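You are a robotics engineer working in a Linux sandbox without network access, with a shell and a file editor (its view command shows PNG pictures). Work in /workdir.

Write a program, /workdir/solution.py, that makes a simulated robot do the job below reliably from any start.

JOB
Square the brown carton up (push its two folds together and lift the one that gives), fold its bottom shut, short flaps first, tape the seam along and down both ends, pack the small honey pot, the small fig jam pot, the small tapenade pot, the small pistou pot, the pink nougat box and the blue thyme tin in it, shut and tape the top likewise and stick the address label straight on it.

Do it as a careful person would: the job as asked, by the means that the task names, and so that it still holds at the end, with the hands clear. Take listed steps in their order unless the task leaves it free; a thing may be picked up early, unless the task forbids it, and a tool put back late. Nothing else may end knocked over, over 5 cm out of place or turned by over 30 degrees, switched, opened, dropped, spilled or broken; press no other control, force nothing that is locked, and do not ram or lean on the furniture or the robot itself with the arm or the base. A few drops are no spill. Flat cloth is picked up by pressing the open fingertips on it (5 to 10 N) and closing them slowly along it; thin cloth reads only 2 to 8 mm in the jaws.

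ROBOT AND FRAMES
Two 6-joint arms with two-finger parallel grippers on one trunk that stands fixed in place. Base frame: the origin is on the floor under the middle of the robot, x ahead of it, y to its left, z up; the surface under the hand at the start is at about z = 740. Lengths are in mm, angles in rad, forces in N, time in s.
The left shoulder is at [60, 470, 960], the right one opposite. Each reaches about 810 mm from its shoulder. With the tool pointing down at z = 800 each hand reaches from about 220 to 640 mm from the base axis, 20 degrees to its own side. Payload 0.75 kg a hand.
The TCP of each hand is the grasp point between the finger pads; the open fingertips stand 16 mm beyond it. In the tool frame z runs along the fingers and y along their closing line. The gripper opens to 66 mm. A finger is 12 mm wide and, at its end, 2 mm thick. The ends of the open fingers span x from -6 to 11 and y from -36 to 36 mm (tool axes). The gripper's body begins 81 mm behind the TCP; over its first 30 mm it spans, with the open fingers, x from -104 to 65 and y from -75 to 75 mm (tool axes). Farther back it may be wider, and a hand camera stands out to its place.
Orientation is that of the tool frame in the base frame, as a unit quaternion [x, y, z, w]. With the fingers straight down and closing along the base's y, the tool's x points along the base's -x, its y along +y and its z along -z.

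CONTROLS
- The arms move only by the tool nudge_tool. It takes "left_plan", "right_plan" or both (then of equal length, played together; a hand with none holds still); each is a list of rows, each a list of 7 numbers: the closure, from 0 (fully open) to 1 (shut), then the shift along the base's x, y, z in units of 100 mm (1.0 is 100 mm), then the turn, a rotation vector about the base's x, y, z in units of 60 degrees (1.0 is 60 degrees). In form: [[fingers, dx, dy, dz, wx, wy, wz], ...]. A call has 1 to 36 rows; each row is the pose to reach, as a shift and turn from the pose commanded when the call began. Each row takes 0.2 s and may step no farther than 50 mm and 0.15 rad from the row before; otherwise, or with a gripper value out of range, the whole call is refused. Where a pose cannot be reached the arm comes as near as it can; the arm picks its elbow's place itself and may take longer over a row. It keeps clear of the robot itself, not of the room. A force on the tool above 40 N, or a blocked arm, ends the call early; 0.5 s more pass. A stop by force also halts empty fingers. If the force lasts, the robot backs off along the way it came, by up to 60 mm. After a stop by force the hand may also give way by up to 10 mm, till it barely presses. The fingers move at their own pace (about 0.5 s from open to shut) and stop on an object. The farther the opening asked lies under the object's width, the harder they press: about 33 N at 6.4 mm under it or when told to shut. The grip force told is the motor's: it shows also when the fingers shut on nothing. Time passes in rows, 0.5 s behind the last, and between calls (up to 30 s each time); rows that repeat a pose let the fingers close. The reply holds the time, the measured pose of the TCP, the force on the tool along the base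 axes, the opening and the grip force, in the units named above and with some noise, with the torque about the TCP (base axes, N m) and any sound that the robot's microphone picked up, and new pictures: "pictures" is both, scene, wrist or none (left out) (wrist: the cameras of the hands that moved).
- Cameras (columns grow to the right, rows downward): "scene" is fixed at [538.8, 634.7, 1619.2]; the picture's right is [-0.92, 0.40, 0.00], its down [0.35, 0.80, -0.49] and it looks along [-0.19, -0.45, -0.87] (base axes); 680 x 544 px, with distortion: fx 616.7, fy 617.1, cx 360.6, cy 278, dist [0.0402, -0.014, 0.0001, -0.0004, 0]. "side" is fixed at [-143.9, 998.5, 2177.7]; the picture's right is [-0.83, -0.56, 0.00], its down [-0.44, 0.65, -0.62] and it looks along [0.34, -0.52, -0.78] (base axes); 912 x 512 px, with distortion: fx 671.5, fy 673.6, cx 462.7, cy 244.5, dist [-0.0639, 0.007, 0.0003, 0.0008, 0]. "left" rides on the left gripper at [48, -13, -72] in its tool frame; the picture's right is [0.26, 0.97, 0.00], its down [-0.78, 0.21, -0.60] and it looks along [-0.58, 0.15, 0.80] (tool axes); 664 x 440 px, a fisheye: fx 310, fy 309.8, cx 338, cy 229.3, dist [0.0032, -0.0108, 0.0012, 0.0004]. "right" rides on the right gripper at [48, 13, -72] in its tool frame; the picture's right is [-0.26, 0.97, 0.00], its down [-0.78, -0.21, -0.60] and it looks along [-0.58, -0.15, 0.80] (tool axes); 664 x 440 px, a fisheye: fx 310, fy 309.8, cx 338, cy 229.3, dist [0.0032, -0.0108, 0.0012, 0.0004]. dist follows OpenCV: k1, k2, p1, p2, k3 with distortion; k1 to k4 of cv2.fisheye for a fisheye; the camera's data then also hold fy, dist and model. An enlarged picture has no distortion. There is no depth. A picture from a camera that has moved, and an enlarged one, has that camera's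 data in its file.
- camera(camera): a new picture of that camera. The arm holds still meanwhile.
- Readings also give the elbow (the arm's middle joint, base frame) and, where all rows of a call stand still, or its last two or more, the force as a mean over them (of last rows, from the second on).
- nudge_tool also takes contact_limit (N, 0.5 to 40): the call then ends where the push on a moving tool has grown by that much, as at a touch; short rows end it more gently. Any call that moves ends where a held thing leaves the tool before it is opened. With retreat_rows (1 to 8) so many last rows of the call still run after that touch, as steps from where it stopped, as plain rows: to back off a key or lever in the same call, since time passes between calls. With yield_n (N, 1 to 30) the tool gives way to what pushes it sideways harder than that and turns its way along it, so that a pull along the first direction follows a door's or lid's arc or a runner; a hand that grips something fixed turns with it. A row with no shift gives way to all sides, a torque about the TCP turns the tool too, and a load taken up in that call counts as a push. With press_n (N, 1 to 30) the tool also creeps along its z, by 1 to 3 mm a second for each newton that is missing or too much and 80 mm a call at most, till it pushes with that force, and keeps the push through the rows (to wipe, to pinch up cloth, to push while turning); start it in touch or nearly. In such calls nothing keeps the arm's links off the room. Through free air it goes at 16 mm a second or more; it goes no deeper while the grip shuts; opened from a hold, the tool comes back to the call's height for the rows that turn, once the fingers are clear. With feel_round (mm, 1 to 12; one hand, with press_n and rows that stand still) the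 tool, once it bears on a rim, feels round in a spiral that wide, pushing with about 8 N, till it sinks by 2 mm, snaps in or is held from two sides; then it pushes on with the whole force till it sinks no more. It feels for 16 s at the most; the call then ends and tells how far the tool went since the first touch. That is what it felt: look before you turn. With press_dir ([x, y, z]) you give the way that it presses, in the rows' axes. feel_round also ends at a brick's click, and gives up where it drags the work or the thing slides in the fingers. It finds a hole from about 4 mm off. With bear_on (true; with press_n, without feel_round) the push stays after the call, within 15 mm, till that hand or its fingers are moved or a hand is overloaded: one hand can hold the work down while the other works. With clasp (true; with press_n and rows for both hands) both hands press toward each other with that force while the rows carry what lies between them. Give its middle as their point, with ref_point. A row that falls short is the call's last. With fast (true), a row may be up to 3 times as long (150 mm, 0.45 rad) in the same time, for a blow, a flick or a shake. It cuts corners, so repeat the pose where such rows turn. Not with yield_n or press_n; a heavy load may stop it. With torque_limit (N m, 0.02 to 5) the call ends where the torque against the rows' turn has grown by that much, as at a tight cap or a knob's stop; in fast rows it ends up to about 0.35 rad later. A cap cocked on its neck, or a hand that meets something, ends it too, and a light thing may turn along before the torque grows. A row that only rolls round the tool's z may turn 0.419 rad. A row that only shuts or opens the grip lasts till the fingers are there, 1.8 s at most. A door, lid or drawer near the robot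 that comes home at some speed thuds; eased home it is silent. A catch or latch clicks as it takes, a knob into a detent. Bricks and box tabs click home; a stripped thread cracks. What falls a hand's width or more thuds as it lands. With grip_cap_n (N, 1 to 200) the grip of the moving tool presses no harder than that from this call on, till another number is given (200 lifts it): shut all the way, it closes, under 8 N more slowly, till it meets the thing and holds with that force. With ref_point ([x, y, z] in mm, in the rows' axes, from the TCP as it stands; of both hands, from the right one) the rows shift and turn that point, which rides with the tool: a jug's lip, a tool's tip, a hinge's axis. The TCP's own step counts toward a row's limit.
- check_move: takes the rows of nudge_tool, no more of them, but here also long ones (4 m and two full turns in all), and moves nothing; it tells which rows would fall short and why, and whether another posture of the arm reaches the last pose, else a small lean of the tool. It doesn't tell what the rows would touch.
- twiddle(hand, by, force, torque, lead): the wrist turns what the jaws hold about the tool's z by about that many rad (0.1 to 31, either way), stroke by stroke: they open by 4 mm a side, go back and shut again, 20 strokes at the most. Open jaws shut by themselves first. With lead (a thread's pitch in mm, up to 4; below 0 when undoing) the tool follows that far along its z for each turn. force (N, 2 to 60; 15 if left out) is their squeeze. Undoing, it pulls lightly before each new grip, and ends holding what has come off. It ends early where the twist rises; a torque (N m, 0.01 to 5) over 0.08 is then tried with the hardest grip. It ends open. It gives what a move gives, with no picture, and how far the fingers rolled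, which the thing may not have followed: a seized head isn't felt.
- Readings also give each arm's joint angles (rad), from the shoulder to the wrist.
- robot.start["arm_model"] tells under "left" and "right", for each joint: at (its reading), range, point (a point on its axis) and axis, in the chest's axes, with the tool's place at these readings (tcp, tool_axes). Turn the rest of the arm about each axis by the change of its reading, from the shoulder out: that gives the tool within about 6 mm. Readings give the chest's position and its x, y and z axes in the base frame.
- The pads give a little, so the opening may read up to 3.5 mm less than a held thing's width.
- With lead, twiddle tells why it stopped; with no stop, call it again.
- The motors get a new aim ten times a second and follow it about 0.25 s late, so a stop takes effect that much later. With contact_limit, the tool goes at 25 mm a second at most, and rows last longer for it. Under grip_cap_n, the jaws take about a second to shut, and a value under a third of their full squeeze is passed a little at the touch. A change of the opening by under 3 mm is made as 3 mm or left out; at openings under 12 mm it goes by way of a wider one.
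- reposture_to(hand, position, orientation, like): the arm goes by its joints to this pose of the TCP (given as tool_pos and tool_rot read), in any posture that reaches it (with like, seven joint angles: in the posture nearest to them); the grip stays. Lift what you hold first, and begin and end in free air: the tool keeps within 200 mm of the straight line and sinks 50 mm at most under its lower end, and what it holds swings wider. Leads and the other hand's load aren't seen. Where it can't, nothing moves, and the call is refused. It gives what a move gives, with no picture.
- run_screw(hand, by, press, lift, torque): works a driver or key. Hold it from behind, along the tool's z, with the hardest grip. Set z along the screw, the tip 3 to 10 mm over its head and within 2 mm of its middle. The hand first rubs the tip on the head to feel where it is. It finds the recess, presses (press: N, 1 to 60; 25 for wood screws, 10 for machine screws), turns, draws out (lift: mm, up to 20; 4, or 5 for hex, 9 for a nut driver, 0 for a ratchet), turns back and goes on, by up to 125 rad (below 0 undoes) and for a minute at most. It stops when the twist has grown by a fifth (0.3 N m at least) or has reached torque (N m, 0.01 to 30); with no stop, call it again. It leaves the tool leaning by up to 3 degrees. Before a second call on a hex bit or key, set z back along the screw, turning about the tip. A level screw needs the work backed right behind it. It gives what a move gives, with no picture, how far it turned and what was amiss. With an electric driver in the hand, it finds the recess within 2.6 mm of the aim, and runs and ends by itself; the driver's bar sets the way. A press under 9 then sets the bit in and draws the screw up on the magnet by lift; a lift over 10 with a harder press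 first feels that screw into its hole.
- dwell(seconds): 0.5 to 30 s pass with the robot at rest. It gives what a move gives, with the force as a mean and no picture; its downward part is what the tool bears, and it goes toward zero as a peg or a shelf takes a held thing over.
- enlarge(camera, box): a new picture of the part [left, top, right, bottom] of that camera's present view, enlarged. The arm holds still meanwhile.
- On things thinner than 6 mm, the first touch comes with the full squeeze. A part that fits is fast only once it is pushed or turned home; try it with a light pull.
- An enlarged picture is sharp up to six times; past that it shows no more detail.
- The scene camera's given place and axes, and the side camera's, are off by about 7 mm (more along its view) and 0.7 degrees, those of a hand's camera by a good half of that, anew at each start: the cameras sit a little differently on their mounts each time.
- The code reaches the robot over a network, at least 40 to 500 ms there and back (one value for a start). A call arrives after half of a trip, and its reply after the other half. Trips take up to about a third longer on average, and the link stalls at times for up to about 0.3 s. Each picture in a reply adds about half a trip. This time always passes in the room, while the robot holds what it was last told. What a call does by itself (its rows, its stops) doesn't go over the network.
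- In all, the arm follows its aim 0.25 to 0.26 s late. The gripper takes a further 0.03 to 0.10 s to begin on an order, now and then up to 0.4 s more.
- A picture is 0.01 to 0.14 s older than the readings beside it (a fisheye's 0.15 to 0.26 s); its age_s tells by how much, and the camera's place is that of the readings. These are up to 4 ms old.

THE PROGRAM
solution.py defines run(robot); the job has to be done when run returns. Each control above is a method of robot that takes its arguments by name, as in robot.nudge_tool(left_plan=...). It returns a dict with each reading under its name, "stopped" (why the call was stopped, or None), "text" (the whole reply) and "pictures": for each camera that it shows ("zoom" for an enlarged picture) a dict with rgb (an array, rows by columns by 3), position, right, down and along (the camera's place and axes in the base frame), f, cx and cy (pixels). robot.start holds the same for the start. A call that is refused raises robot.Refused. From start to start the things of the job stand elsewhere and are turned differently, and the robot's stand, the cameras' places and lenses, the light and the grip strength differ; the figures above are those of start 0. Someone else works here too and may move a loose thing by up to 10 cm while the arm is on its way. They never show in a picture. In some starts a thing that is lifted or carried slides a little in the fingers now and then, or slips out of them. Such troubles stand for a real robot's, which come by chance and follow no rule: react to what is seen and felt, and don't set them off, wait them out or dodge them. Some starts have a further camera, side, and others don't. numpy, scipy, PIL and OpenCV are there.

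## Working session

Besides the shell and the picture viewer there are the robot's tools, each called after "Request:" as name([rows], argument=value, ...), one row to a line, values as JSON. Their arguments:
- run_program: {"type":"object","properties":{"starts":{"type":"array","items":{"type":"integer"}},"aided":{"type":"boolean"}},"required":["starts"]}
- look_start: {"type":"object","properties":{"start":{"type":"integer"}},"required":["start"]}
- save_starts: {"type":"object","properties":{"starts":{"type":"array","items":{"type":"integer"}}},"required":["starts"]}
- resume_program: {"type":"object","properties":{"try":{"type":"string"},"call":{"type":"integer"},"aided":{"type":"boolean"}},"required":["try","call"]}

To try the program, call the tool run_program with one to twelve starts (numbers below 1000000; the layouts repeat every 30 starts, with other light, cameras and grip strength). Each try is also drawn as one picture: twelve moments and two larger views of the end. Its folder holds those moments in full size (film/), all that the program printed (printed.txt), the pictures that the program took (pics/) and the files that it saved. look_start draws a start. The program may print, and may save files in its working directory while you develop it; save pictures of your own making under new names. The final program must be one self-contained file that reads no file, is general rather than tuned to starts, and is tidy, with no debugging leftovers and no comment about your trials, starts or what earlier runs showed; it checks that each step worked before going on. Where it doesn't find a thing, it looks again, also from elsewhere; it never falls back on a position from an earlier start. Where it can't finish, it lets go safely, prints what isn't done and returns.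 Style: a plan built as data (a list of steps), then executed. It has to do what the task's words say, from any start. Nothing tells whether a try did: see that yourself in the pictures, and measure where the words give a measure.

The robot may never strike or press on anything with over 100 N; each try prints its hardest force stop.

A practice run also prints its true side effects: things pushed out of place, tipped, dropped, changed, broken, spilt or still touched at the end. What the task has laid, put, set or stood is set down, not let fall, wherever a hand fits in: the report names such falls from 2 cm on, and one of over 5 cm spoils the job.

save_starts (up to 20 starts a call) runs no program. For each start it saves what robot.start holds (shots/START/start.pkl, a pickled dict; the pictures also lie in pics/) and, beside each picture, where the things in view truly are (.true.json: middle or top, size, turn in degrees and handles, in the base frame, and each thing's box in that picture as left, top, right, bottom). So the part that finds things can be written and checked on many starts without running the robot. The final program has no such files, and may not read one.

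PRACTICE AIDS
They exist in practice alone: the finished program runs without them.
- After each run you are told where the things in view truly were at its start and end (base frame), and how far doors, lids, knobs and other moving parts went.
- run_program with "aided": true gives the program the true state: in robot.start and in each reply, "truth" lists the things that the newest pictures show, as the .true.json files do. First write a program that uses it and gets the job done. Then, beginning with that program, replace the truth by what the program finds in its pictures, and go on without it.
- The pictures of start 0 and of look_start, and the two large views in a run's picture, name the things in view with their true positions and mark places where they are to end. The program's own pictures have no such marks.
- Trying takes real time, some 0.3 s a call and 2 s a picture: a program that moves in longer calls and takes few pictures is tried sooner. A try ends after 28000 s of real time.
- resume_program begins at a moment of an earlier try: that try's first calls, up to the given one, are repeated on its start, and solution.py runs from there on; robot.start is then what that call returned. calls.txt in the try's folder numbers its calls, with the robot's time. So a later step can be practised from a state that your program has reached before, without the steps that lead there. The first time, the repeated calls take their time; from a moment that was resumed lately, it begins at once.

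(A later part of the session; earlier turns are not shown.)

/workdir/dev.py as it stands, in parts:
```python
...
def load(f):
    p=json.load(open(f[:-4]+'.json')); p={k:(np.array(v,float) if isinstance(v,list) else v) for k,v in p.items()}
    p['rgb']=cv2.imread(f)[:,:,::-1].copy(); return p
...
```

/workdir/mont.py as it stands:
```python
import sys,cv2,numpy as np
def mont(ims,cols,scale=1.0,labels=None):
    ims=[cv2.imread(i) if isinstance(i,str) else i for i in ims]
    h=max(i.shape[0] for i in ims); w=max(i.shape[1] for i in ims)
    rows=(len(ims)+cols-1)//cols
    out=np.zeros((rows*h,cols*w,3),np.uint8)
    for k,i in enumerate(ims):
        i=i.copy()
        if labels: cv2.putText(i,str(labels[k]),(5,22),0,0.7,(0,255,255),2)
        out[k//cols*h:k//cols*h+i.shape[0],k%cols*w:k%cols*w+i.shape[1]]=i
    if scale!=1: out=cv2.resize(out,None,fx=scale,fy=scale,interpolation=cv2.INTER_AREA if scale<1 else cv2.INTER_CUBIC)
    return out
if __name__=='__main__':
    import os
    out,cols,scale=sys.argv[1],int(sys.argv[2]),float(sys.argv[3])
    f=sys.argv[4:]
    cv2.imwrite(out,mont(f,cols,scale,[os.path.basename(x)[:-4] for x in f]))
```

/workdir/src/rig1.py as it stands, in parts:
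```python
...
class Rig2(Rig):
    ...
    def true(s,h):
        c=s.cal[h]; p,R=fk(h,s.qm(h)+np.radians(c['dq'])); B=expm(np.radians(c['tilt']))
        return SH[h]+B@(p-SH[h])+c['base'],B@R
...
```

```bash
cd /workdir && cat src/base0.py src/rig1.py src/gun0.py mk.sh dry.py
```

```text
import numpy as np, cv2, pickle, json
from scipy.spatial.transform import Rotation as Rot
np.set_printoptions(precision=1, suppress=True, linewidth=200)
SIDES = ('left', 'right')
def V(*a): return np.array(a, float)
def unit(v): v=np.asarray(v,float); return v/np.linalg.norm(v)
def rot(axis, deg): return Rot.from_rotvec(unit(axis)*np.radians(deg)).as_matrix()
def rotvec(R): return Rot.from_matrix(R).as_rotvec()
X,Y,Z=np.eye(3)
def frame(z, y):
    z=unit(z); y=unit(np.asarray(y,float)-z*np.dot(z,y)); return np.column_stack([np.cross(y,z),y,z])
DOWN=frame(-Z,Y)
def Ry(a): c,s=np.cos(a),np.sin(a); return np.array([[c,0,s],[0,1,0],[-s,0,c]])
def Rz(a): c,s=np.cos(a),np.sin(a); return np.array([[c,-s,0],[s,c,0],[0,0,1]])
SH={'left':V(60,470,960),'right':V(60,-470,960)}
SG={'left':-1,'right':1}
LIM=np.array([[-3.054,3.054],[-1.815,1.2217],[0.035,3.106],[-3.054,3.054],[-1.8326,2.199],[-3.054,3.054]])
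def fk(side,q):
    s=SG[side]; R=Rz(s*q[0])@Ry(q[1]); p=SH[side]+R@V(59.55,0,300)
    R=R@Ry(q[2]); p=p+R@V(0,0,300); R=R@Rz(s*q[3])@Ry(q[4])@Rz(s*q[5])
    return p+R@V(0,0,199.7),R
def ik(side,p,R,flip=False):
    s=SG[side]; w=p-199.7*R[:,2]-SH[side]; az=np.arctan2(w[1],w[0]); r=np.hypot(w[0],w[1]); d=np.linalg.norm(w)
    a=np.hypot(59.55,300); b=300; off=np.arctan2(59.55,300)
    c=(d*d-a*a-b*b)/(2*a*b)
    if abs(c)>1: return None
    e=np.arccos(c); q2=np.arctan2(r,w[2])-np.arctan2(b*np.sin(e),a+b*np.cos(e))-off; q3=e+off
    M=(Rz(az)@Ry(q2+q3)).T@R
    q5=np.arccos(np.clip(M[2,2],-1,1)); q4=np.arctan2(M[1,2],M[0,2]); q6=np.arctan2(M[2,1],-M[2,0])
    if flip: q5=-q5; q4=(q4+2*np.pi)%(2*np.pi)-np.pi; q6=(q6+2*np.pi)%(2*np.pi)-np.pi
    return V(s*az,q2,q3,s*q4,q5,s*q6)
class Rig:
    def __init__(s,robot,cmd=None,grip=None):
        s.robot=robot; s.last=dict(robot.start); s.n=0
        s.cmd=cmd or {h:s.pose(h) for h in SIDES}
        s.grip=grip or {h:0.0 for h in SIDES}
    def pose(s,h): return V(*s.last[h+'_tool_pos']),Rot.from_quat(s.last[h+'_tool_rot']).as_matrix()
    def force(s,h): return V(*s.last[h+'_ft_force'])
    def q(s,h): return np.delete(V(*s.last[h+'_joint angles']),2)
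    def call(s,name,**k):
        r=getattr(s.robot,name)(**k); s.n+=1; s.last.update(r); return r
    def move(s,left=None,right=None,step=30,turn=0.12,hold=0,quiet=False,**opt):
        """waypoints (p,R[,grip]); both lists of the same length"""
        ways={h:(w if isinstance(w,list) else [w]) for h,w in (('left',left),('right',right)) if w is not None}
        rows={h:[] for h in ways}; cur={h:(*s.cmd[h],s.grip[h]) for h in ways}
        for k in range(max(len(w) for w in ways.values())):
            tg={}
            for h,w in ways.items():
                t=w[min(k,len(w)-1)]
                tg[h]=(cur[h][0] if t[0] is None else V(*t[0]),cur[h][1] if t[1] is None else t[1],t[2] if len(t)>2 else cur[h][2])
            n=max(1,int(np.ceil(max(max(np.linalg.norm(tg[h][0]-cur[h][0])/step,np.linalg.norm(rotvec(tg[h][1]@cur[h][1].T))/turn) for h in ways))))
            for h in ways:
                w=rotvec(tg[h][1]@cur[h][1].T)
                for i in range(1,n+1): rows[h].append((cur[h][0]+(tg[h][0]-cur[h][0])*i/n,Rot.from_rotvec(w*i/n).as_matrix()@cur[h][1],tg[h][2]))
            cur=tg
        for h in ways: rows[h]+=[rows[h][-1]]*hold
        N=len(next(iter(rows.values())))
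        for a in range(0,N,36):
            plan={h+'_plan':[[float(g),*((p-s.cmd[h][0])/100).tolist(),*(rotvec(R@s.cmd[h][1].T)/np.radians(60)).tolist()] for p,R,g in rows[h][a:a+36]] for h in ways}
            r=s.call('nudge_tool',**plan,**opt)
            for h in ways: p,R,g=rows[h][a:a+36][-1]; s.cmd[h]=(p,R); s.grip[h]=g
            if not quiet:
                for h in ways:
                    p,R=s.pose(h)
                    print(f'#{s.n} t={r["clock"]:.1f} {h} cmd',s.cmd[h][0],'err',p-s.cmd[h][0],np.degrees(rotvec(R@s.cmd[h][1].T)),'F',s.force(h),'gap',r[h+'_finger_gap'],r[h+'_grasp_force'])
            extra=[l for l in r['text'].split('\n') if not l.startswith(('stops so far','stopped in','clock','left_','right_','chest','left joints','right joints'))]
            if extra: print('   ',extra)
            if r['stopped']:
                print('   STOPPED',r['stopped'])
                for h in ways: s.cmd[h]=s.pose(h)
                break
        return r
    def cam(s,c): return s.call('camera',camera=c)['pictures'][c]
    def zoom(s,c,box):
        w,h={'scene':(680,544),'side':(912,512)}.get(c,(664,440)); return s.call('enlarge',camera=c,box=[int(np.clip(b,0,m)) for b,m in zip(box,(w,h,w,h))])['pictures']['zoom']
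    def truth(s): return {t['name']:t for t in (s.last['truth']['things'] if isinstance(s.last['truth'],dict) else s.last['truth'])}
def project(pic,P):
    d=np.atleast_2d(P)-V(*pic['position']); c=d@np.array([pic['right'],pic['down'],pic['along']]).T
    k=pic.get('dist'); 
    if pic.get('model')=='fisheye':
        r=np.hypot(c[:,0],c[:,1]); t=np.arctan2(r,c[:,2]); t2=t*t; m=t*(1+t2*(k[0]+t2*(k[1]+t2*(k[2]+t2*k[3]))))/np.maximum(r,1e-9); x,y=c[:,0]*m,c[:,1]*m
    else:
        x,y=c[:,0]/c[:,2],c[:,1]/c[:,2]
        if k is not None:
            r2=x*x+y*y; m=1+r2*(k[0]+r2*(k[1]+r2*k[4])); x,y=x*m+2*k[2]*x*y+k[3]*(r2+2*x*x),y*m+k[2]*(r2+2*y*y)+2*k[3]*x*y
    return np.column_stack([pic['f']*x+pic['cx'],pic.get('fy',pic['f'])*y+pic['cy']])
CAL3={'left':dict(dq=[-.11,1.04-.05*6,-.68+.1*3,-.08,-1.45,8.16],base=[-8.3,-.7,1.0],tilt=[.18,-.44,0],mount=[5,2.15,1.08,-.02,-.12,-.08]),
      'right':dict(dq=[.57,1.41-.07*6,-1.66+.17*3,-1.31,2.01,-.45],base=[3.8,-1.7,1.5],tilt=[.21,.13,.02],mount=[1.6,3.25,-.64,-.05,0,0])}
SAG=np.radians([0,.179,.177,.63,.43,1]); H0=np.radians([.27,.158,.325,.138,.08,.28]); H1=np.radians([0,.083,.027,0,0,0]); LAG=np.radians([0,.08,.15,.14,.15,.12])
GIVE=np.radians([.47,.216,.252,.73,1.55,5.5])
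def expm(w): return Rot.from_rotvec(w).as_matrix()
def torques(side,q,load=None):
    s=SG[side]; R1=Rz(s*q[0]); R2=R1@Ry(q[1]); e=SH[side]+R2@V(59.55,0,300); R3=R2@Ry(q[2]); w=e+R3@V(0,0,300); R4=R3@Rz(s*q[3]); R5=R4@Ry(q[4]); R6=R5@Rz(s*q[5])
    pts=np.array([SH[side],SH[side],e,w,w,w]); ax=np.array([s*Z,R1[:,1],R1[:,1],s*R3[:,2],R4[:,1],s*R5[:,2]])
    m=[(1,.79,SH[side]+R2@V(20,0,206)),(2,.32,e+R3@V(0,0,105)),(3,.41,e+R3@V(0,0,250)),(4,.115,w+R5@V(0,0,46)),(5,.55,w+R6@V(-12,0,112))]
    one=lambda k,c: (ax[:,1]*(c-pts)[:,0]-ax[:,0]*(c-pts)[:,1])*9.81e-3*k
    return sum(one(k,c)*(np.arange(6)<=l) for l,k,c in m),(one(load[0],w+R6@(load[1]+199.7*Z)) if load else np.zeros(6))
def near_ik(h,p,R,ref):
    c=[q for q in (ik(h,p,R),ik(h,p,R,True)) if q is not None]
    if not c: raise ValueError(f'{h} cannot reach {p}')
    return min(c,key=lambda q:np.abs(q-ref)[3:].sum())
class Rig2(Rig):
    def __init__(s,robot,cal=CAL3,state=None):
        Rig.__init__(s,robot); s.cal=cal; s.log={}; s.m={}; s.load={h:None for h in SIDES}
        s.sense={h:np.zeros(6) for h in SIDES}; s.trim={h:np.zeros(6) for h in SIDES}
        if state: s.__dict__.update(state)
        else: s.aim={h:s.true(h) for h in SIDES}
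    def save(s,name=None):
        s.log[s.n]=pickle.dumps({'seen':s.last.get('truth'),'joints':{h:s.q(h) for h in SIDES},**{k:getattr(s,k) for k in('cmd','sense','trim','load','aim','grip','n','m')}}); pickle.dump(s.log,open('states.pkl','wb'))
        if name: print('SAVED',name,s.n)
    def tp(s,h,y=0):
        p,R=s.true(h); return p+16*R[:,2]+y*R[:,1]
    def qm(s,h): return near_ik(h,*s.pose(h),s.q(h))
    def true(s,h):
        c=s.cal[h]; p,R=fk(h,s.qm(h)+np.radians(c['dq'])); B=expm(np.radians(c['tilt']))
        return SH[h]+B@(p-SH[h])+c['base'],B@R
    def qfor(s,h,p,R,ref):
        c=s.cal[h]; B=expm(np.radians(c['tilt']))
        return near_ik(h,SH[h]+B.T@(p-c['base']-SH[h]),B.T@R,ref)-np.radians(c['dq'])
    def jump(s,h,p,R,like=None):
        q=s.qfor(h,V(*p),R,s.q(h) if like is None else like); c=fk(h,q-SAG*torques(h,q)[0])
        r=s.call('reposture_to',hand=h,position=c[0].tolist(),orientation=Rot.from_matrix(c[1]).as_quat().tolist(),like=np.insert(q,2,0).tolist())
        if r['stopped']: print('   STOPPED',r['stopped'])
        s.cmd[h]=c; s.aim[h]=(V(*p),R); s.sense[h]*=0; s.save()
    def go(s,left=None,right=None,step=25,turn=0.11,hold=0,quiet=True,**opt):
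        ways={h:(w if isinstance(w,list) else [w]) for h,w in (('left',left),('right',right)) if w is not None}
        rows={h:[] for h in ways}; cur={h:(*s.aim[h],s.grip[h]) for h in ways}
        for k in range(max(len(w) for w in ways.values())):
            tg={}
            for h,w in ways.items():
                t=w[min(k,len(w)-1)]
                tg[h]=(cur[h][0] if t[0] is None else V(*t[0]),cur[h][1] if t[1] is None else t[1],t[2] if len(t)>2 else cur[h][2])
            n=max(1,int(np.ceil(max(max(np.linalg.norm(tg[h][0]-cur[h][0])/step,np.linalg.norm(rotvec(tg[h][1]@cur[h][1].T))/turn) for h in ways))))
            for h in ways:
                w=rotvec(tg[h][1]@cur[h][1].T)
                for i in range(1,n+1): rows[h].append((cur[h][0]+(tg[h][0]-cur[h][0])*i/n,expm(w*i/n)@cur[h][1],tg[h][2]))
            cur=tg
        out={}
        for h in ways:
            rows[h]+=[rows[h][-1]]*hold; q=s.qm(h); out[h]=[]; clear(h,rows[h],OBST)
            for p,R,g in rows[h]:
                q1=s.qfor(h,p,R,q); d=q1-q; s.sense[h]=np.clip(s.sense[h]+d/np.radians(.04),-1,1)
                if abs(d).max()>.5: print('JUMP',h,p,np.round(q1,2).tolist())
                q=q1
                if ((q<LIM[:,0])|(q>LIM[:,1])).any(): print('LIMIT',h,p,np.round(q,2).tolist())
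                own,extra=torques(h,q,s.load[h])
                out[h].append((*fk(h,q-SAG*own-GIVE*extra+(H0+H1*abs(own+extra))*s.sense[h]-s.trim[h]),g))
        r=s.move(**out,step=49.5,turn=.149,quiet=True,**opt)
        for h in ways:
            s.aim[h]=s.true(h) if r['stopped'] else cur[h][:2]
            if not quiet: s.tell(h)
        s.save(); return r
    def tell(s,h):
        p,R=s.true(h); print(f'#{s.n} t{s.last["clock"]:.0f} {h[0]} at',p,'err',p-s.aim[h][0],np.degrees(rotvec(R@s.aim[h][1].T)),'F',s.force(h),'gap',s.last[h+'_finger_gap'],s.last[h+'_grasp_force'])
    def settle(s,*hs,n=1,gain=.8):
        for _ in range(n):
            for h in hs: s.trim[h]=s.trim[h]+gain*(s.qm(h)-s.qfor(h,*s.aim[h],s.q(h)))
            s.go(**{h:(None,None) for h in hs})
    def state(s,c='scene'):
        if c: s.cam(c)
        T=s.truth(); k=T.get('brown carton',{})
        print(f'   #{s.n}',k.get('centre'),k.get('yaw'),k.get('tilt'),' '.join(sorted(n.split()[3][0].upper()+n.split()[2][0]+'=%.0f'%t['now'] for n,t in T.items() if 'now' in t and 'carton' in n and len(n.split())>3 and abs(t['now'])>.9))); s.save(); return T
    def shot(s,c,p,size=200):
        pic=s.cams[c]
        u=project(pic,V(*p))[0]; r=size*pic['f']/np.linalg.norm(V(*p)-pic['position'])
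        return s.zoom(c,[u[0]-r,u[1]-r*.7,u[0]+r,u[1]+r*.7])
def tip(p,R,y=0): return (V(*p)-16*R[:,2]-y*R[:,1],R)
def grid(x,y,b,n=(3,3,2)): return np.stack(np.meshgrid(np.linspace(*x,n[0]),np.linspace(*y,n[1]),16-np.linspace(*b,n[2])),-1).reshape(-1,3)
def hand_points(h,gap):
    P={'rail':np.vstack([grid((-17,19),(-76,76),(89,105),(2,9,2)),grid((-36,30),(-76,76),(107,118),(3,9,2))]),
       'eye':grid((40,64),(SG[h]*13-12,SG[h]*13+12),(88,110),(2,2,2)),'d405':np.vstack([grid((-104,-104),(-25,25),(111,111),(1,3,1)),grid((-115,-70),(-25,25),(135,155),(3,3,2)),grid((-65,-65),(-25,25),(128,128),(1,3,1))]),
       'wrist':grid((-32,38),(-40,40),(130,230),(3,3,5))}
    F=[]
    for b,x0,x1,y0,y1 in((20,-9,14,2,10),(38,-16,18,3,18),(55,-22,22,5,25),(70,-28,29,6,26)):
        for sg in(-1,1): F.append(grid((x0,x1),(sg*(gap/2+y0),sg*(gap/2+y1)),(b,b),(3,2,1)))
    P['finger']=np.vstack(F); return P
def box_dist(P,b): c,R,hf=b; d=np.abs((P-c)@R)-hf; return np.linalg.norm(np.maximum(d,0),axis=1)+np.minimum(d.max(1),0)
OBST={'table':(V(600,0,640),np.eye(3),V(355,900,100)),'goods':(V(349,409,765),np.eye(3),V(70,106,25)),'feeder':(V(510,-265,777),np.eye(3),V(75,60,40)),'gun':(V(440,-400,769),np.eye(3),V(154,63,29)),'platform':(V(0,0,780),np.eye(3),V(165,600,53))}
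def clear(h,rows,obst,lim=4):
    worst={}
    for p,R,g in rows:
        for n,P in hand_points(h,66*(1-g)).items():
            for o,b in obst.items():
                d=box_dist(p+P@R.T,b).min()
                if d<worst.get((n,o),lim): worst[n,o]=round(d)
    if worst: print('   NEAR',h,worst)
def branch(h,poses):
    best=None
    for f in (False,True):
        q=ik(h,*poses[0][:2],f); Q=[q]
        for w in poses[1:]: Q.append(near_ik(h,*w[:2],Q[-1]))
        Q=np.array(Q); m=min((Q-LIM[:,0])[:,3:].min(),(LIM[:,1]-Q)[:,3:].min(),abs(Q[:,4]).min(),2-abs(np.diff(Q,axis=0)).max() if len(Q)>1 else 9)
        if best is None or m>best[0]: best=m,q,Q
    print('DRY branch',h,'margin %.2f'%best[0],np.degrees(best[2][[0,-1]]).round().tolist()); return best[1]
_a=np.radians(np.arange(0,360,10)); _c=np.column_stack([np.cos(_a),np.sin(_a),0*_a])
GUNPTS=np.vstack([_c*55+V(-107,58,w) for w in(-25,25)]+[_c*12+V(0,0,w) for w in(-27,25)]+[[(-178,74,-29),(-178,18,-29),(-10,-4,-29),(-12,25.5,25),(-12,25.5,-27)]]+[[(-295,v,w) for v in(21,46) for w in(-16,16)]])
def gun(g):
    t=g.truth().get('red tape gun')
    if t:
        p,R=g.true('right'); print('    gun',t['centre'],t['yaw'],t['tilt'],'handle in tool',R.T@(V(*t['handles'][0])-p),'centre',R.T@(V(*t['centre'])-p),'err',p-g.aim['right'][0],np.degrees(rotvec(R@g.aim['right'][1].T)),g.force('right'),g.last['right_finger_gap'])
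    for n,t in g.truth().items():
        if 'tape' in n and 'tapen' not in n and 'gun' not in n: print('   ',t)
def held(g,o,G): return (o+G@g.m['gp'],G@g.m['gR'])
def carton(g):
    T=g.truth(); W={n:V(*T[f'brown carton {n} wall']['centre']) for n in('left','right','back') if f'brown carton {n} wall' in T}; k=T['brown carton']; f=V(*k['centre'])
    return f,k['yaw'],W
def PP(g):
    print('  ',*[f'{g.true(h)[0]-g.aim[h][0]}' for h in SIDES],end=''); g.state(None)
#!/bin/bash
# mk.sh exp.py [run call] [start]
cd /workdir; cat src/base0.py src/vis0.py src/rig1.py src/gun0.py > solution.py
python3 - "$2" "$3" "${4:-3}" >> solution.py <<'P'
import sys,pickle,glob
if not sys.argv[1]: print('STATE=None')
else:
    d=glob.glob('runs/%03d_*'%int(sys.argv[1]))[0]; n=int(sys.argv[2])
    try: b=pickle.load(open(d+'/states.pkl','rb'))[n]
    except FileNotFoundError: b=open(f'{d}/state_{n}.pkl','rb').read()
    print('STATE=pickle.loads(%r)'%b)
s=pickle.load(open(f'shots/{sys.argv[3]}/start.pkl','rb'))
print('Rig2.cams=pickle.loads(%r)'%pickle.dumps({c:{k:v for k,v in s['pictures'][c].items() if k!='rgb'} for c in('scene','side')}))
P
cat "$1" >> solution.py
# dry run of solution.py on a kinematic mock (reach, limits, NEAR)
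import os,sys,pickle,io,contextlib
src=open('solution.py').read(); os.makedirs('/tmp/dry',exist_ok=True); s0=pickle.load(open('shots/3/start.pkl','rb')); os.chdir('/tmp/dry')
exec(src)
class Mock:
    Refused=ValueError
    def __init__(m):
        m.start=dict(s0); m.start['truth']=(STATE or {}).get('seen') or []; m.t=0; m.worst={}
        m.c=dict(STATE['cmd']) if STATE else {h:(V(*s0[h+'_tool_pos']),Rot.from_quat(s0[h+'_tool_rot']).as_matrix()) for h in SIDES}
        m.q={h:near_ik(h,*m.c[h],(STATE or {}).get('joints',{}).get(h,V(0,0,0,0,1,0))) for h in SIDES}; m.g={h:66 for h in SIDES}; m.start.update(m.r())
    def r(m,**k):
        o={'stopped':None,'text':'','clock':m.t,'truth':m.start['truth'],'pictures':{**s0['pictures'],'zoom':s0['pictures']['scene']}}
        for h in SIDES: o.update({h+'_tool_pos':m.c[h][0],h+'_tool_rot':Rot.from_matrix(m.c[h][1]).as_quat(),h+'_joint angles':np.insert(m.q[h],2,0),h+'_ft_force':[0,0,0],h+'_ft_torque':[0,0,0],h+'_finger_gap':m.g[h],h+'_grasp_force':0})
        return o
    def nudge_tool(m,**k):
        for h in SIDES:
            if h+'_plan' in k:
                p,R=m.c[h]
                for w in k[h+'_plan']:
                    m.c[h]=(p+100*V(*w[1:4]),expm(np.radians(60)*V(*w[4:]))@R); m.q[h]=near_ik(h,*m.c[h],m.q[h]); m.g[h]=66*(1-w[0])
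                    if abs(m.q[h][4])<.2: print('SING',h,m.c[h][0],np.degrees(m.q[h]),file=sys.stderr)
        m.t+=.7+.2*len(k.get('left_plan') or k['right_plan']); return m.r()
    def reposture_to(m,hand,position,orientation,like):
        m.c[hand]=(V(*position),Rot.from_quat(orientation).as_matrix()); m.q[hand]=near_ik(hand,*m.c[hand],np.delete(like,2)); m.t+=4; return m.r()
    def __getattr__(m,n): return lambda **k:m.r()
b=io.StringIO()
try:
    with contextlib.redirect_stdout(b): M=Mock(); run(M)
    print('dry ok, %.0f s'%M.t)
except Exception:
    import traceback; print(traceback.format_exc()[-700:])
print('\n'.join(l[l.find(k):][:160] for l in b.getvalue().split('\n') for k in('NEAR','LIMIT','JUMP','DRY') if k in l)[:2500])
```

```bash
cd /workdir && cat exp/e19.py exp/e18.py && cat src/vis0.py && cat exp/e17.py
```

```text
def run(robot):
    g=Rig2(robot,state=STATE); T=g.state(None); P=lambda:PP(g)
    c0=V(425,27,926.5); c=V(410,-50,926.5); Q0=rot(Z,68.7); Q=np.eye(3)
    def F(k,a,s,off=0,e=0): a=np.radians(a); return V(e,k*(95-s*np.sin(a)+off*np.cos(a)),s*np.cos(a)+off*np.sin(a))
    # yaw by the left long flap
    g.go(left=(g.aim['left'][0]+V(-20,60,50),None),right=(g.aim['right'][0]+V(0,-90,70),None))
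    def Y_(f,back=0,grip=1,dz=0):
        q=rot(Z,68.7*(1-f)); R=q@frame(V(-.0,0,-1),Y); R=q@rot(Y,-10*f+15*(1-f))@frame(-Z,Y); return (*tip(c0+(c-c0)*f+q@F(1,0,66)-back*R[:,2]+dz*Z,R),grip)
    g.jump('left',*Y_(0,50)[:2],branch('left',[Y_(f) for f in(0,.5,1)]))
    g.go(left=Y_(0,45,.5)); g.go(left=Y_(0,0,.5)); g.go(left=Y_(0),hold=2); P()
    g.go(left=[Y_(f,dz=2) for f in(0,.2,.4,.6,.8,1)]+[Y_(1)],step=12,turn=.07); P()
    g.go(left=Y_(1,0,.6),hold=2); g.go(left=(Y_(1,40)[0]+V(-10,0,0),None)); g.go(left=(g.aim['left'][0]+V(-60,70,10),None)); g.state(); print(carton(g)); g.save('yawed')
def run(robot):
    g=Rig2(robot,state=STATE); g.state(None); OBST.pop('gun')
    o=V(581.5,-450.5,769); g.m['gp']=V(-188,33.5,-5); g.m['gR']=DOWN
    g.go(right=(g.aim['right'][0]+V(0,-60,40),None))
    p,R=held(g,o,np.eye(3)); g.jump('right',p+120*Z,R,ik('right',p,R))
    g.go(right=[(p+50*Z,R,.3),(p,R,.3)],step=15); g.go(right=(p,R,1),hold=3); g.cam('right'); gun(g)
    def W(th,ph,yaw,dz=0,dy=0):
        G=rot(Z,yaw)@rot(Y,ph)@rot(X,th); z=740-(GUNPTS@G.T)[:,2].min()+dz
        return held(g,V(o[0]-10,o[1]+dy,z),G)
    for w in([W(8,3,0),W(16,6,0)],[W(30,10,-3),W(45,15,-6)],[W(60,22,-10),W(70,30,-14)]):
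        g.go(right=w,step=10,turn=.07); g.state(None); gun(g)
    g.shot('scene',V(470,-430,830),220); gun(g)
    g.load['right']=(.4,V(-75,15,5))
    g.go(right=W(70,30,-14,60),step=10,hold=2); gun(g)
    for th in(60,50,40,30,20):
        g.go(right=W(th,30,-14,70),step=10,turn=.07,hold=3); gun(g)
    g.shot('scene',V(470,-430,880),220); g.save()
from scipy.optimize import least_squares
from scipy.ndimage import map_coordinates
def rays(pic,uv):
    uv=np.atleast_2d(uv); x=(uv[:,0]-pic['cx'])/pic['f']; y=(uv[:,1]-pic['cy'])/pic.get('fy',pic['f']); k=pic.get('dist')
    if pic.get('model')=='fisheye':
        r=np.maximum(np.hypot(x,y),1e-9); t=r.copy()
        for _ in range(6): t2=t*t; t=r/(1+t2*(k[0]+t2*(k[1]+t2*(k[2]+t2*k[3]))))
        d=np.column_stack([x/r*np.sin(t),y/r*np.sin(t),np.cos(t)])
    else:
        if k is not None:
            x0,y0=x,y
            for _ in range(6):
                r2=x*x+y*y; m=1+r2*(k[0]+r2*(k[1]+r2*k[4])); x,y=(x0-2*k[2]*x*y-k[3]*(r2+2*x*x))/m,(y0-k[2]*(r2+2*y*y)-2*k[3]*x*y)/m
        d=np.column_stack([x,y,np.ones_like(x)]); d/=np.linalg.norm(d,axis=1)[:,None]
    return d@np.array([pic['right'],pic['down'],pic['along']])
def camR(pic):
    u,_,v=np.linalg.svd(np.array([pic['right'],pic['down'],pic['along']]).T); return u@v
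def placed(pic,p,R):
    q=dict(pic); q['position']=p; q['right'],q['down'],q['along']=R.T; return q
def shifted(pic,d):
    return placed(pic,V(*pic['position'])+d[:3],Rot.from_rotvec(np.radians(d[3:6])).as_matrix()@camR(pic))
def on_plane(pic,uv,z):
    d=rays(pic,uv); o=V(*pic['position']); return o+d*((z-o[2])/d[:,2])[:,None]
def cast(o,D,boxes):
    """boxes: (c,R,half). returns distance, face id"""
    best=np.full(len(D),np.inf); face=np.full(len(D),-1)
    for i,(c,R,h) in enumerate(boxes):
        ol=(o-c)@R; dl=D@R; dl=np.where(np.abs(dl)<1e-9,1e-9,dl)
        a=(-h-ol)/dl; b=(h-ol)/dl; lo=np.minimum(a,b); t0=lo.max(1); t1=np.maximum(a,b).min(1)
        hit=(t0<t1)&(t0>0)&(t0<best); best[hit]=t0[hit]; face[hit]=(3*i+lo.argmax(1))[hit]
    return best,face
def box_samples(boxes,step=12,margin=4):
    I,P,T=[],[],[]
    for i,(c,R,h) in enumerate(boxes):
        for a in range(3):
            if h[a]<margin+2: continue
            s=np.linspace(-h[a]+margin,h[a]-margin,max(2,int(2*h[a]/step)))
            b,d=(a+1)%3,(a+2)%3
            for sb in(-1,1):
                for sd in(-1,1):
                    p=np.zeros((len(s),3)); p[:,a]=s/h[a]; p[:,b]=sb; p[:,d]=sd
                    P.append(p); T.append(np.tile(np.eye(3)[a],(len(s),1))); I+=[i]*len(s)
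    return np.array(I),np.vstack(P),np.vstack(T)
def world(boxes,I,P):
    C=np.array([b[0] for b in boxes]); R=np.array([b[1] for b in boxes]); H=np.array([b[2] for b in boxes])
    return C[I]+np.einsum('nij,nj->ni',R[I],P*H[I])
def outline(pic,boxes,step=12):
    I,P,T=box_samples(boxes,step); W=world(boxes,I,P); Tw=np.einsum('nij,nj->ni',np.array([b[1] for b in boxes])[I],T)
    o=V(*pic['position']); d=W-o; dist=np.linalg.norm(d,axis=1); d/=dist[:,None]
    n=np.cross(d,Tw); n/=np.linalg.norm(n,axis=1)[:,None]+1e-9
    e=(0.15/dist)[:,None]; ta,fa=cast(o,d+n*e,boxes); tb,fb=cast(o,d-n*e,boxes)
    far=(3.0/pic['f']); fa2=cast(o,d+n*far,boxes)[1]; fb2=cast(o,d-n*far,boxes)[1]
    sg=np.where((fa<0)&(fa2<0)&(fb>=0),1,np.where((fb<0)&(fb2<0)&(fa>=0),-1,0))
    ok=(sg!=0)&(d@V(*pic['along'])>0.3)
    I,P,W,n,Tw=I[ok],P[ok],W[ok],n[ok]*sg[ok,None],Tw[ok]
    uv=project(pic,W); t=project(pic,W+Tw)-uv; t/=np.linalg.norm(t,axis=1)[:,None]; N=t[:,::-1]*[1,-1]
    N*=np.sign(((project(pic,W+n)-uv)*N).sum(1))[:,None]
    return I,P,uv,N
def profile(img,uv,N,L):
    s=np.arange(-L,L+1.); x=uv[:,0,None]+N[:,0,None]*s; y=uv[:,1,None]+N[:,1,None]*s
    return cv2.remap(img,x.astype(np.float32),y.astype(np.float32),cv2.INTER_LINEAR,borderMode=cv2.BORDER_CONSTANT,borderValue=0)
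def run(robot):
    g=Rig2(robot,state=STATE); T=g.state(None)
    c=V(425,27,926.5); e=rot(Z,-21.3)@Y; d=np.cross(e,Z)
    def P():
        print('  ',*[f'{g.true(h)[0]-g.aim[h][0]} {g.force(h)}' for h in SIDES],end=''); g.state(None)
    def F(k,a,s,off): a=np.radians(a); return c+k*d*(95-s*np.sin(a)+off*np.cos(a))+Z*(s*np.cos(a)+off*np.sin(a))
    R0=frame(np.sin(1.3)*e-np.cos(1.3)*Z,d)
    def Rp(k,a,back=0,grip=1): R=rot(e,-a*k)@R0; return (*tip(F(k,a,70,0)-66*e-back*R[:,2],R),grip)
    g.go(right=Rp(1,40,0,.6),hold=2); g.go(right=Rp(1,40,70,.6)); P()
    g.go(right=[Rp(-1,0,75,.5),Rp(-1,0,0,.5)]); g.go(right=Rp(-1,0),hold=2); P()
    g.go(right=[Rp(-1,a) for a in(15,30,45,60,78)],step=8); P()
    R2=frame(-np.cos(.7)*Z-np.sin(.7)*e,-d)
    L=lambda dd,z,ee=45: (*tip(c+dd*d+ee*e+z*Z,R2),0)
    g.go(left=[L(16,125,70),L(16,80)]); g.state()
    g.go(left=L(16,40),step=8); P()
    g.go(left=L(5,9),step=8); P()
    g.go(right=Rp(-1,78,0,.85),hold=2); g.go(right=Rp(-1,78,70,.85)); P()
    for z in (-2,-8,-14): g.go(left=L(0,z),step=5,hold=1); P()
    g.state(); g.shot('scene',c,150); g.save()
```

View /workdir/start0/pics/000_scene.png

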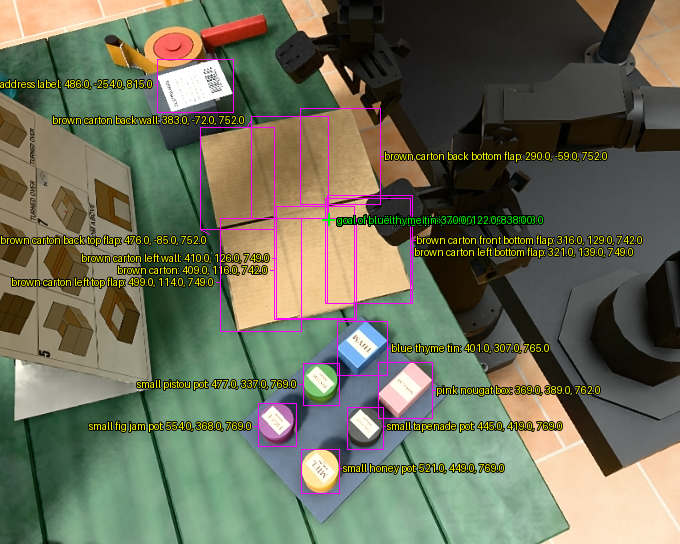

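Request:
resume_program(try="runs/034_start3", call=83, aided=true)

```text
start 3: the program ran to its end; ended at 181 s after 10 calls; force stops 0; side effects: none; picture: runs/040_start3/film.png
truly, at the start (base frame, mm): brown carton middle [440.0, 125.0, 742.0], turned -90.0 degrees; small honey pot middle [395.0, 328.0, 769.0], turned -179.0 degrees; brown carton inside top [400.0, 125.0, 838.0], turned -90.0 degrees; small fig jam pot middle [307.0, 326.0, 769.0], turned -179.0 degrees; small tapenade pot middle [393.0, 410.0, 769.0], turned -179.0 degrees; small pistou pot middle [305.0, 408.0, 769.0], turned -179.0 degrees; pink nougat box middle [392.0, 492.0, 762.0], turned -179.0 degrees; blue thyme tin middle [304.0, 490.0, 765.0], turned -179.0 degrees; address label middle [492.0, -265.0, 815.0], turned -90.0 degrees; brown carton back bottom flap middle [346.0, -65.0, 752.0], turned to 0.0 degrees (shut 90.0, open 0.0); brown carton back wall middle [440.0, -65.0, 752.0], turned to 178.0 degrees (shut 90.0, open 0.0); brown carton left bottom flap middle [350.0, 135.0, 749.0], turned to 0.0 degrees (shut 90.0, open 0.0); brown carton front bottom flap middle [346.0, 125.0, 742.0], turned to 0.0 degrees (shut 90.0, open 0.0); brown carton left wall middle [440.0, 135.0, 749.0], turned to 2.0 degrees (shut 90.0, open 0.0); preserves board middle [349.0, 409.0, 744.0], turned -179.0 degrees; brown carton back top flap middle [534.0, -65.0, 752.0], turned to 0.0 degrees (shut 90.0, open 0.0)
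truly, at the end (base frame, mm): brown carton middle [404.0, 45.0, 881.0], turned -180.0 degrees; small honey pot middle [395.0, 328.0, 769.0], turned -179.0 degrees; brown carton inside top [405.0, -52.0, 921.0], turned -180.0 degrees; small fig jam pot middle [307.0, 326.0, 769.0], turned -179.0 degrees; small tapenade pot middle [393.0, 410.0, 769.0], turned -179.0 degrees; small pistou pot middle [305.0, 408.0, 769.0], turned -179.0 degrees; pink nougat box middle [392.0, 492.0, 762.0], turned -179.0 degrees; blue thyme tin middle [304.0, 490.0, 765.0], turned -179.0 degrees; address label middle [492.0, -265.0, 815.0], turned -90.0 degrees; brown carton back bottom flap middle [399.0, -150.0, 975.0], turned to -0.9 degrees (shut 90.0, open 0.0); brown carton front bottom flap middle [404.0, 45.0, 975.0], turned to -0.5 degrees (shut 90.0, open 0.0); brown carton left bottom flap middle [464.0, -51.0, 943.0], turned to 66.0 degrees (shut 90.0, open 0.0); brown carton right bottom flap middle [339.0, -54.0, 942.0], turned to 66.5 degrees (shut 90.0, open 0.0); brown carton back wall middle [399.0, -149.0, 881.0], turned to 92.0 degrees (shut 90.0, open 0.0); brown carton left wall middle [508.0, -52.0, 881.0], turned to 88.0 degrees (shut 90.0, open 0.0); brown carton right wall middle [295.0, -53.0, 881.0], turned to 88.0 degrees (shut 90.0, open 0.0)
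truly, parts that move: brown carton back bottom flap turns from 90 (shut) to 0 (open) degrees: 0 at the start, -0.9 to 0 on the way, -0.9 at the end; brown carton back wall turns from 90 (shut) to 0 (open) degrees: 178 at the start, 89.8 to 178 on the way, 92 at the end; brown carton left bottom flap turns from 90 (shut) to 0 (open) degrees: 0 at the start, 0 to 66.2 on the way, 66 at the end; brown carton front bottom flap turns from 90 (shut) to 0 (open) degrees: 0 at the start, -1.5 to 0.2 on the way, -0.5 at the end; brown carton left wall turns from 90 (shut) to 0 (open) degrees: 2 at the start, 2 to 90.2 on the way, 88 at the end; brown carton back top flap turns from 90 (shut) to 0 (open) degrees: 0 at the start, 0 to 0 on the way, 0 at the end; brown carton right bottom flap turns from 90 (shut) to 0 (open) degrees: 66.8 at the start, 66.5 to 66.8 on the way, 66.5 at the end; brown carton right wall turns from 90 (shut) to 0 (open) degrees: 90.2 at the start, 88 to 90.2 on the way, 88 at the end
   #83 [334.0, 61.0, 881.0] -111.0 90 Bf=-2 Bl=66 Br=67 Wb=90 Wl=90 Wr=90
DRY branch left margin 0.55 [[50.0, 21.0, 72.0, 13.0, 80.0, 117.0], [54.0, 38.0, 44.0, -8.0, 92.0, 53.0]]
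   [0.3 0.5 2.5] [ 1.1 -0.  -0.6]   #88 [336.0, 61.0, 882.0] -111.0 90 Bl=66 Br=67 Wl=90 Wr=90
   [-2.6 -0.5  3.3] [ 0.8 -0.3 -0.5]   #89 [404.0, 45.0, 882.0] -180.0 90 Bl=66 Br=67 Wb=92 Wl=88 Wr=88
   #93 [404.0, 45.0, 881.0] -180.0 90 Bl=66 Br=66 Wb=92 Wl=88 Wr=88
(array([404.,  45., 881.]), -180.0, {'left': array([508., -52., 881.]), 'right': array([295., -53., 881.]), 'back': array([ 399., -149.,  881.])})
SAVED yawed 93
```

```bash
cd /workdir && cat exp/e16.py exp/e15.py; ls runs/039_start3/pics | tail -8; cat mv.py k.py
```

```text
def run(robot):
    g=Rig2(robot,state=STATE); T=g.state(None)
    c=V(425,27,926.5); e=rot(Z,-21.3)@Y; d=np.cross(e,Z)
    def P():
        print('  ',*[f'{g.true(h)[0]-g.aim[h][0]} {g.force(h)}' for h in SIDES],end=''); g.state(None)
    def F(k,a,s,off): a=np.radians(a); return c+k*d*(95-s*np.sin(a)+off*np.cos(a))+Z*(s*np.cos(a)+off*np.sin(a))
    RL=frame(-Z,e); RT=rot(d,-25)@RL
    R0=frame(np.sin(1.3)*e-np.cos(1.3)*Z,d); print('DRY',R0[:,0])
    def Rp(a,back=0,grip=1): R=rot(e,-a)@R0; return (*tip(F(1,a,70,0)-66*e-back*R[:,2],R),grip)
    g.go(right=(g.aim['right'][0]+V(10,-70,50),None))
    g.jump('right',*Rp(0,90)[:2],branch('right',[Rp(a) for a in(0,40,75)]))
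    g.go(right=[Rp(0,60,.5),Rp(0,0,.5)]); g.go(right=Rp(0),hold=2); g.state(); P()
    for a in (15,30,55,78): g.go(right=Rp(a),step=8); P()
    g.state()
    g.go(right=Rp(45),step=8); P()
    g.go(left=[tip(c-30*d+10*e+40*Z,rot(d,-10)@RL),tip(c-35*d+70*e+125*Z,RT)]); P()
    z=unit(-.65*Z-.6*e+.45*d); RR=frame(z,np.cross(z,-d)); print('DRY',RR[:,0]@d)
    Lt=lambda a,off=3,s=70: (*tip(F(-1,a,s,off)+45*e,RR),1)
    g.go(left=[(*tip(F(-1,0,140,30)+90*e,RR),1),Lt(0,14)]); P()
    for a in (15,30,50,70,92): g.go(left=Lt(a),step=8); P()
    g.state()
    g.go(left=[Lt(a) for a in(70,50,30)]+[Lt(30,30,130)]); P()
    g.go(right=Rp(40,0,.6),hold=2); g.go(right=Rp(40,70,.6)); g.state()
def run(robot):
    g=Rig2(robot,state=STATE); T=g.state(); 
    def ctr():
        T=g.truth(); l,r=(V(*T[f'brown carton {n} bottom flap']['pivot']) for n in SIDES); return (l+r)/2,unit(l-r)
    c,e=ctr(); print(c,e); Q=np.column_stack([np.cross(e,Z),e,Z])
    def H(h,a,t,s=65,off=2):
        k=-SG[h]; R=Q@rot(X,-k*t)@rot(Z,90*k)@DOWN; a=np.radians(a)
        return (c+Q@V(0,k*(105-s*np.sin(a)+off*np.cos(a)),s*np.cos(a)+off*np.sin(a))-R@V(4,0,16),R,1)
    B=lambda *a,**k: {h:H(h,*a,**k) for h in SIDES}
    def P():
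        print('  ',*[f'{g.true(h)[0]-g.aim[h][0]} {g.force(h)}' for h in SIDES],end=''); g.state(None)
    g.go(**{h:(g.aim[h][0]+V(-20,-SG[h]*70,130),None) for h in SIDES})
    for h in SIDES:
        p,R,_=H(h,0,45,80,70); g.jump(h,p,R,ik(h,p,R))
    g.go(**B(0,45,65,12),hold=2); g.state(); P()
    for a,t in((15,45),(30,45),(45,45),(30,45),(15,45),(0,45)):
        g.go(**B(a,t,65,5),step=8); P()
    for a,t in((30,45),(60,45),(90,35),(75,40),(60,45),(45,45),(30,45)):
        g.go(**B(a,t,65,5),step=8); P()
    g.state()
    for a,t in((60,45),(90,35),(110,25),(130,15),(110,25),(90,35),(70,40),(50,45)):
        g.go(**B(a,t,65,5),step=8); P()
        if a==130: g.state()
    g.state()
160_zoom.json
160_zoom.png
166_right.json
166_right.png
170_zoom.json
170_zoom.png
178_zoom.json
178_zoom.png
# usage: mv.py RUN(last|number) cols scale pattern...   -> v/a.png
import sys,glob,os,cv2
from mont import mont
run=sys.argv[1]
d=sorted(glob.glob('runs/*'),key=lambda x:int(os.path.basename(x).split('_')[0]))
d=d[-1] if run=='last' else [x for x in d if int(os.path.basename(x).split('_')[0])==int(run)][0]
f=[]
for p in sys.argv[4:]:
    f+=sorted(glob.glob(f'{d}/pics/{p}.png'))+sorted(glob.glob(f'{d}/{p}.png'))+sorted(glob.glob(f'{d}/{p}.jpg'))
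if os.path.exists('v/a.png'): os.remove('v/a.png')
m=mont(f,int(sys.argv[2]),float(sys.argv[3]),[os.path.basename(x)[:-4] for x in f]); cv2.imwrite('v/a.png',m); print(d,len(f),m.shape)
exec(open('src/base0.py').read()); exec(open('src/rig1.py').read())
def qs(h,p,R,name=''):
    o=[]
    for f in (False,True):
        q=ik(h,V(*p),R,f)
        o.append('unreach' if q is None else str(np.round(np.degrees(q)).astype(int).tolist())+('!' if ((q<LIM[:,0])|(q>LIM[:,1])).any() else ''))
    print(name,h,*o,'w=%.0f'%np.linalg.norm(V(*p)-199.7*R[:,2]-SH[h]))
```

```bash
cd /workdir; python3 mv.py 39 2 0.9 160_zoom 170_zoom 178_zoom 166_right; python3 - <<'P'
import json
t=json.load(open('/workdir/shots/3/pics/000_scene.true.json')) if False else None
import glob
for f in glob.glob('/workdir/shots/3/**/*.true.json',recursive=True)[:1]:
    d=json.load(open(f)); 
    for t in (d if isinstance(d,list) else d['things']):
        if 'tape' in t['name'] or 'label' in t['name']: print(t)
P
```

```text
runs/039_start3 4 (981, 1224, 3)
{'name': 'small tapenade pot', 'centre': [393.0, 410.0, 769.0], 'size': [49.0, 49.0, 42.0], 'yaw': -179.0, 'tilt': 0, 'foot_top_z': [748.0, 790.0], 'box': [353, 333, 386, 371]}
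{'name': 'address label', 'centre': [492.0, -265.0, 815.0], 'size': [92.0, 110.0, 0.0], 'yaw': -90.0, 'tilt': 0, 'foot_top_z': [814.0, 816.0], 'box': [545, 100, 603, 125]}
```

View /workdir/v/a.png

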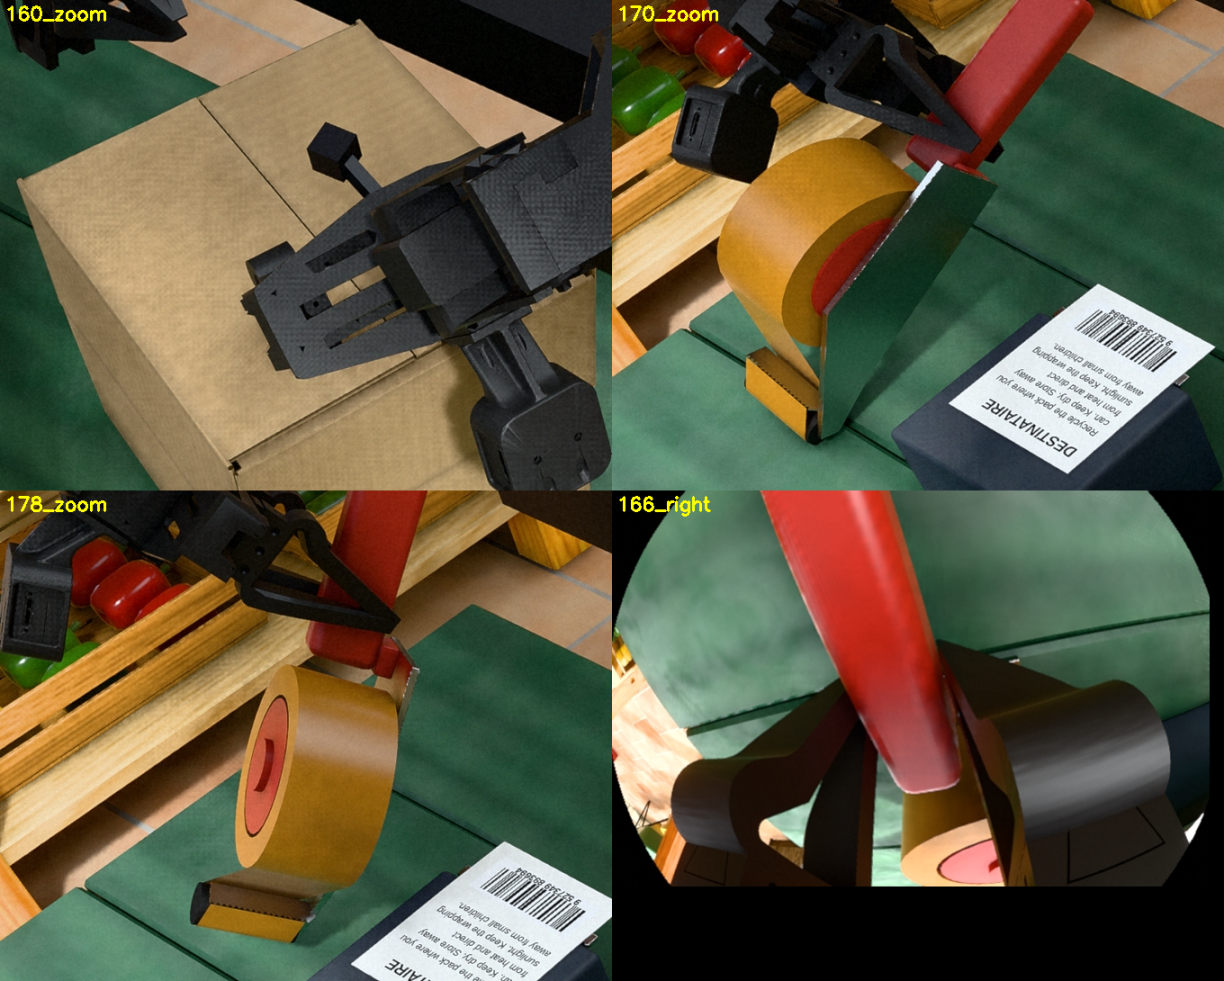

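```bash
cd /workdir && ls runs/029*/pics runs/030*/pics runs/035*/pics | tr '\n' ' '; ls v; grep -o '"name": "[^"]*"' shots/3/pics/*.true.json | sort | uniq -c | sort -rn | head -40 | tr '\n' ' '; python3 - <<'P'
import json,glob
for f in glob.glob('/workdir/shots/3/pics/*side.true.json')[:1]:
    d=json.load(open(f)); 
    for t in (d if isinstance(d,list) else d['things']):
        if 'gun' in t['name'] or 'feed' in t['name']: print(t)
P
```

```text
runs/029_start3/pics: 054_scene.json 054_scene.png 057_right.json 057_right.png  runs/030_start3/pics: 055_scene.json 055_scene.png 058_right.json 058_right.png 059_zoom.json 059_zoom.png 064_right.json 064_right.png 066_right.json 066_right.png 069_right.json 069_right.png 070_zoom.json 070_zoom.png  runs/035_start3/pics: 117_scene.json 117_scene.png a.png
b.png
cal3.pkl
mask_left.npy
mask_right.npy
      1 shots/3/pics/000_side.true.json:"name": "small tapenade pot"       1 shots/3/pics/000_side.true.json:"name": "small pistou pot"       1 shots/3/pics/000_side.true.json:"name": "small honey pot"       1 shots/3/pics/000_side.true.json:"name": "small fig jam pot"       1 shots/3/pics/000_side.true.json:"name": "preserves board"       1 shots/3/pics/000_side.true.json:"name": "pink nougat box"       1 shots/3/pics/000_side.true.json:"name": "brown carton"       1 shots/3/pics/000_side.true.json:"name": "brown carton left wall"       1 shots/3/pics/000_side.true.json:"name": "brown carton left bottom flap"       1 shots/3/pics/000_side.true.json:"name": "brown carton inside"       1 shots/3/pics/000_side.true.json:"name": "brown carton front bottom flap"       1 shots/3/pics/000_side.true.json:"name": "brown carton back wall"       1 shots/3/pics/000_side.true.json:"name": "brown carton back top flap"       1 shots/3/pics/000_side.true.json:"name":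 "brown carton back bottom flap"       1 shots/3/pics/000_side.true.json:"name": "blue thyme tin"       1 shots/3/pics/000_side.true.json:"name": "address label"       1 shots/3/pics/000_scene.true.json:"name": "small tapenade pot"       1 shots/3/pics/000_scene.true.json:"name": "small pistou pot"       1 shots/3/pics/000_scene.true.json:"name": "small honey pot"       1 shots/3/pics/000_scene.true.json:"name": "small fig jam pot"       1 shots/3/pics/000_scene.true.json:"name": "preserves board"       1 shots/3/pics/000_scene.true.json:"name": "pink nougat box"       1 shots/3/pics/000_scene.true.json:"name": "brown carton"       1 shots/3/pics/000_scene.true.json:"name": "brown carton left wall"       1 shots/3/pics/000_scene.true.json:"name": "brown carton left bottom flap"       1 shots/3/pics/000_scene.true.json:"name": "brown carton inside"       1 shots/3/pics/000_scene.true.json:"name": "brown carton front bottom flap"       1 shots/3/pics/000_scene.true.json:"name": "brown carton back wall"       1 shots/3/pics/000_scene.true.json:"name": "brown carton back top flap"       1 shots/3/pics/000_scene.true.json:"name": "brown carton back bottom flap"       1 shots/3/pics/000_scene.true.json:"name": "blue thyme tin"       1 shots/3/pics/000_scene.true.json:"name": "address label"       1 shots/3/pics/000_right.true.json:"name": "small tapenade pot"       1 shots/3/pics/000_right.true.json:"name": "small pistou pot"       1 shots/3/pics/000_right.true.json:"name": "small honey pot"       1 shots/3/pics/000_right.true.json:"name": "small fig jam pot"       1 shots/3/pics/000_right.true.json:"name": "preserves board"       1 shots/3/pics/000_right.true.json:"name": "pink nougat box"       1 shots/3/pics/000_right.true.json:"name": "brown carton"       1 shots/3/pics/000_right.true.json:"name":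 "brown carton left wall" 
```

```bash
cd /workdir && python3 mv.py 30 2 0.9 059_zoom 070_zoom 058_right 069_right
```

```text
runs/030_start3 4 (1195, 1224, 3)
```

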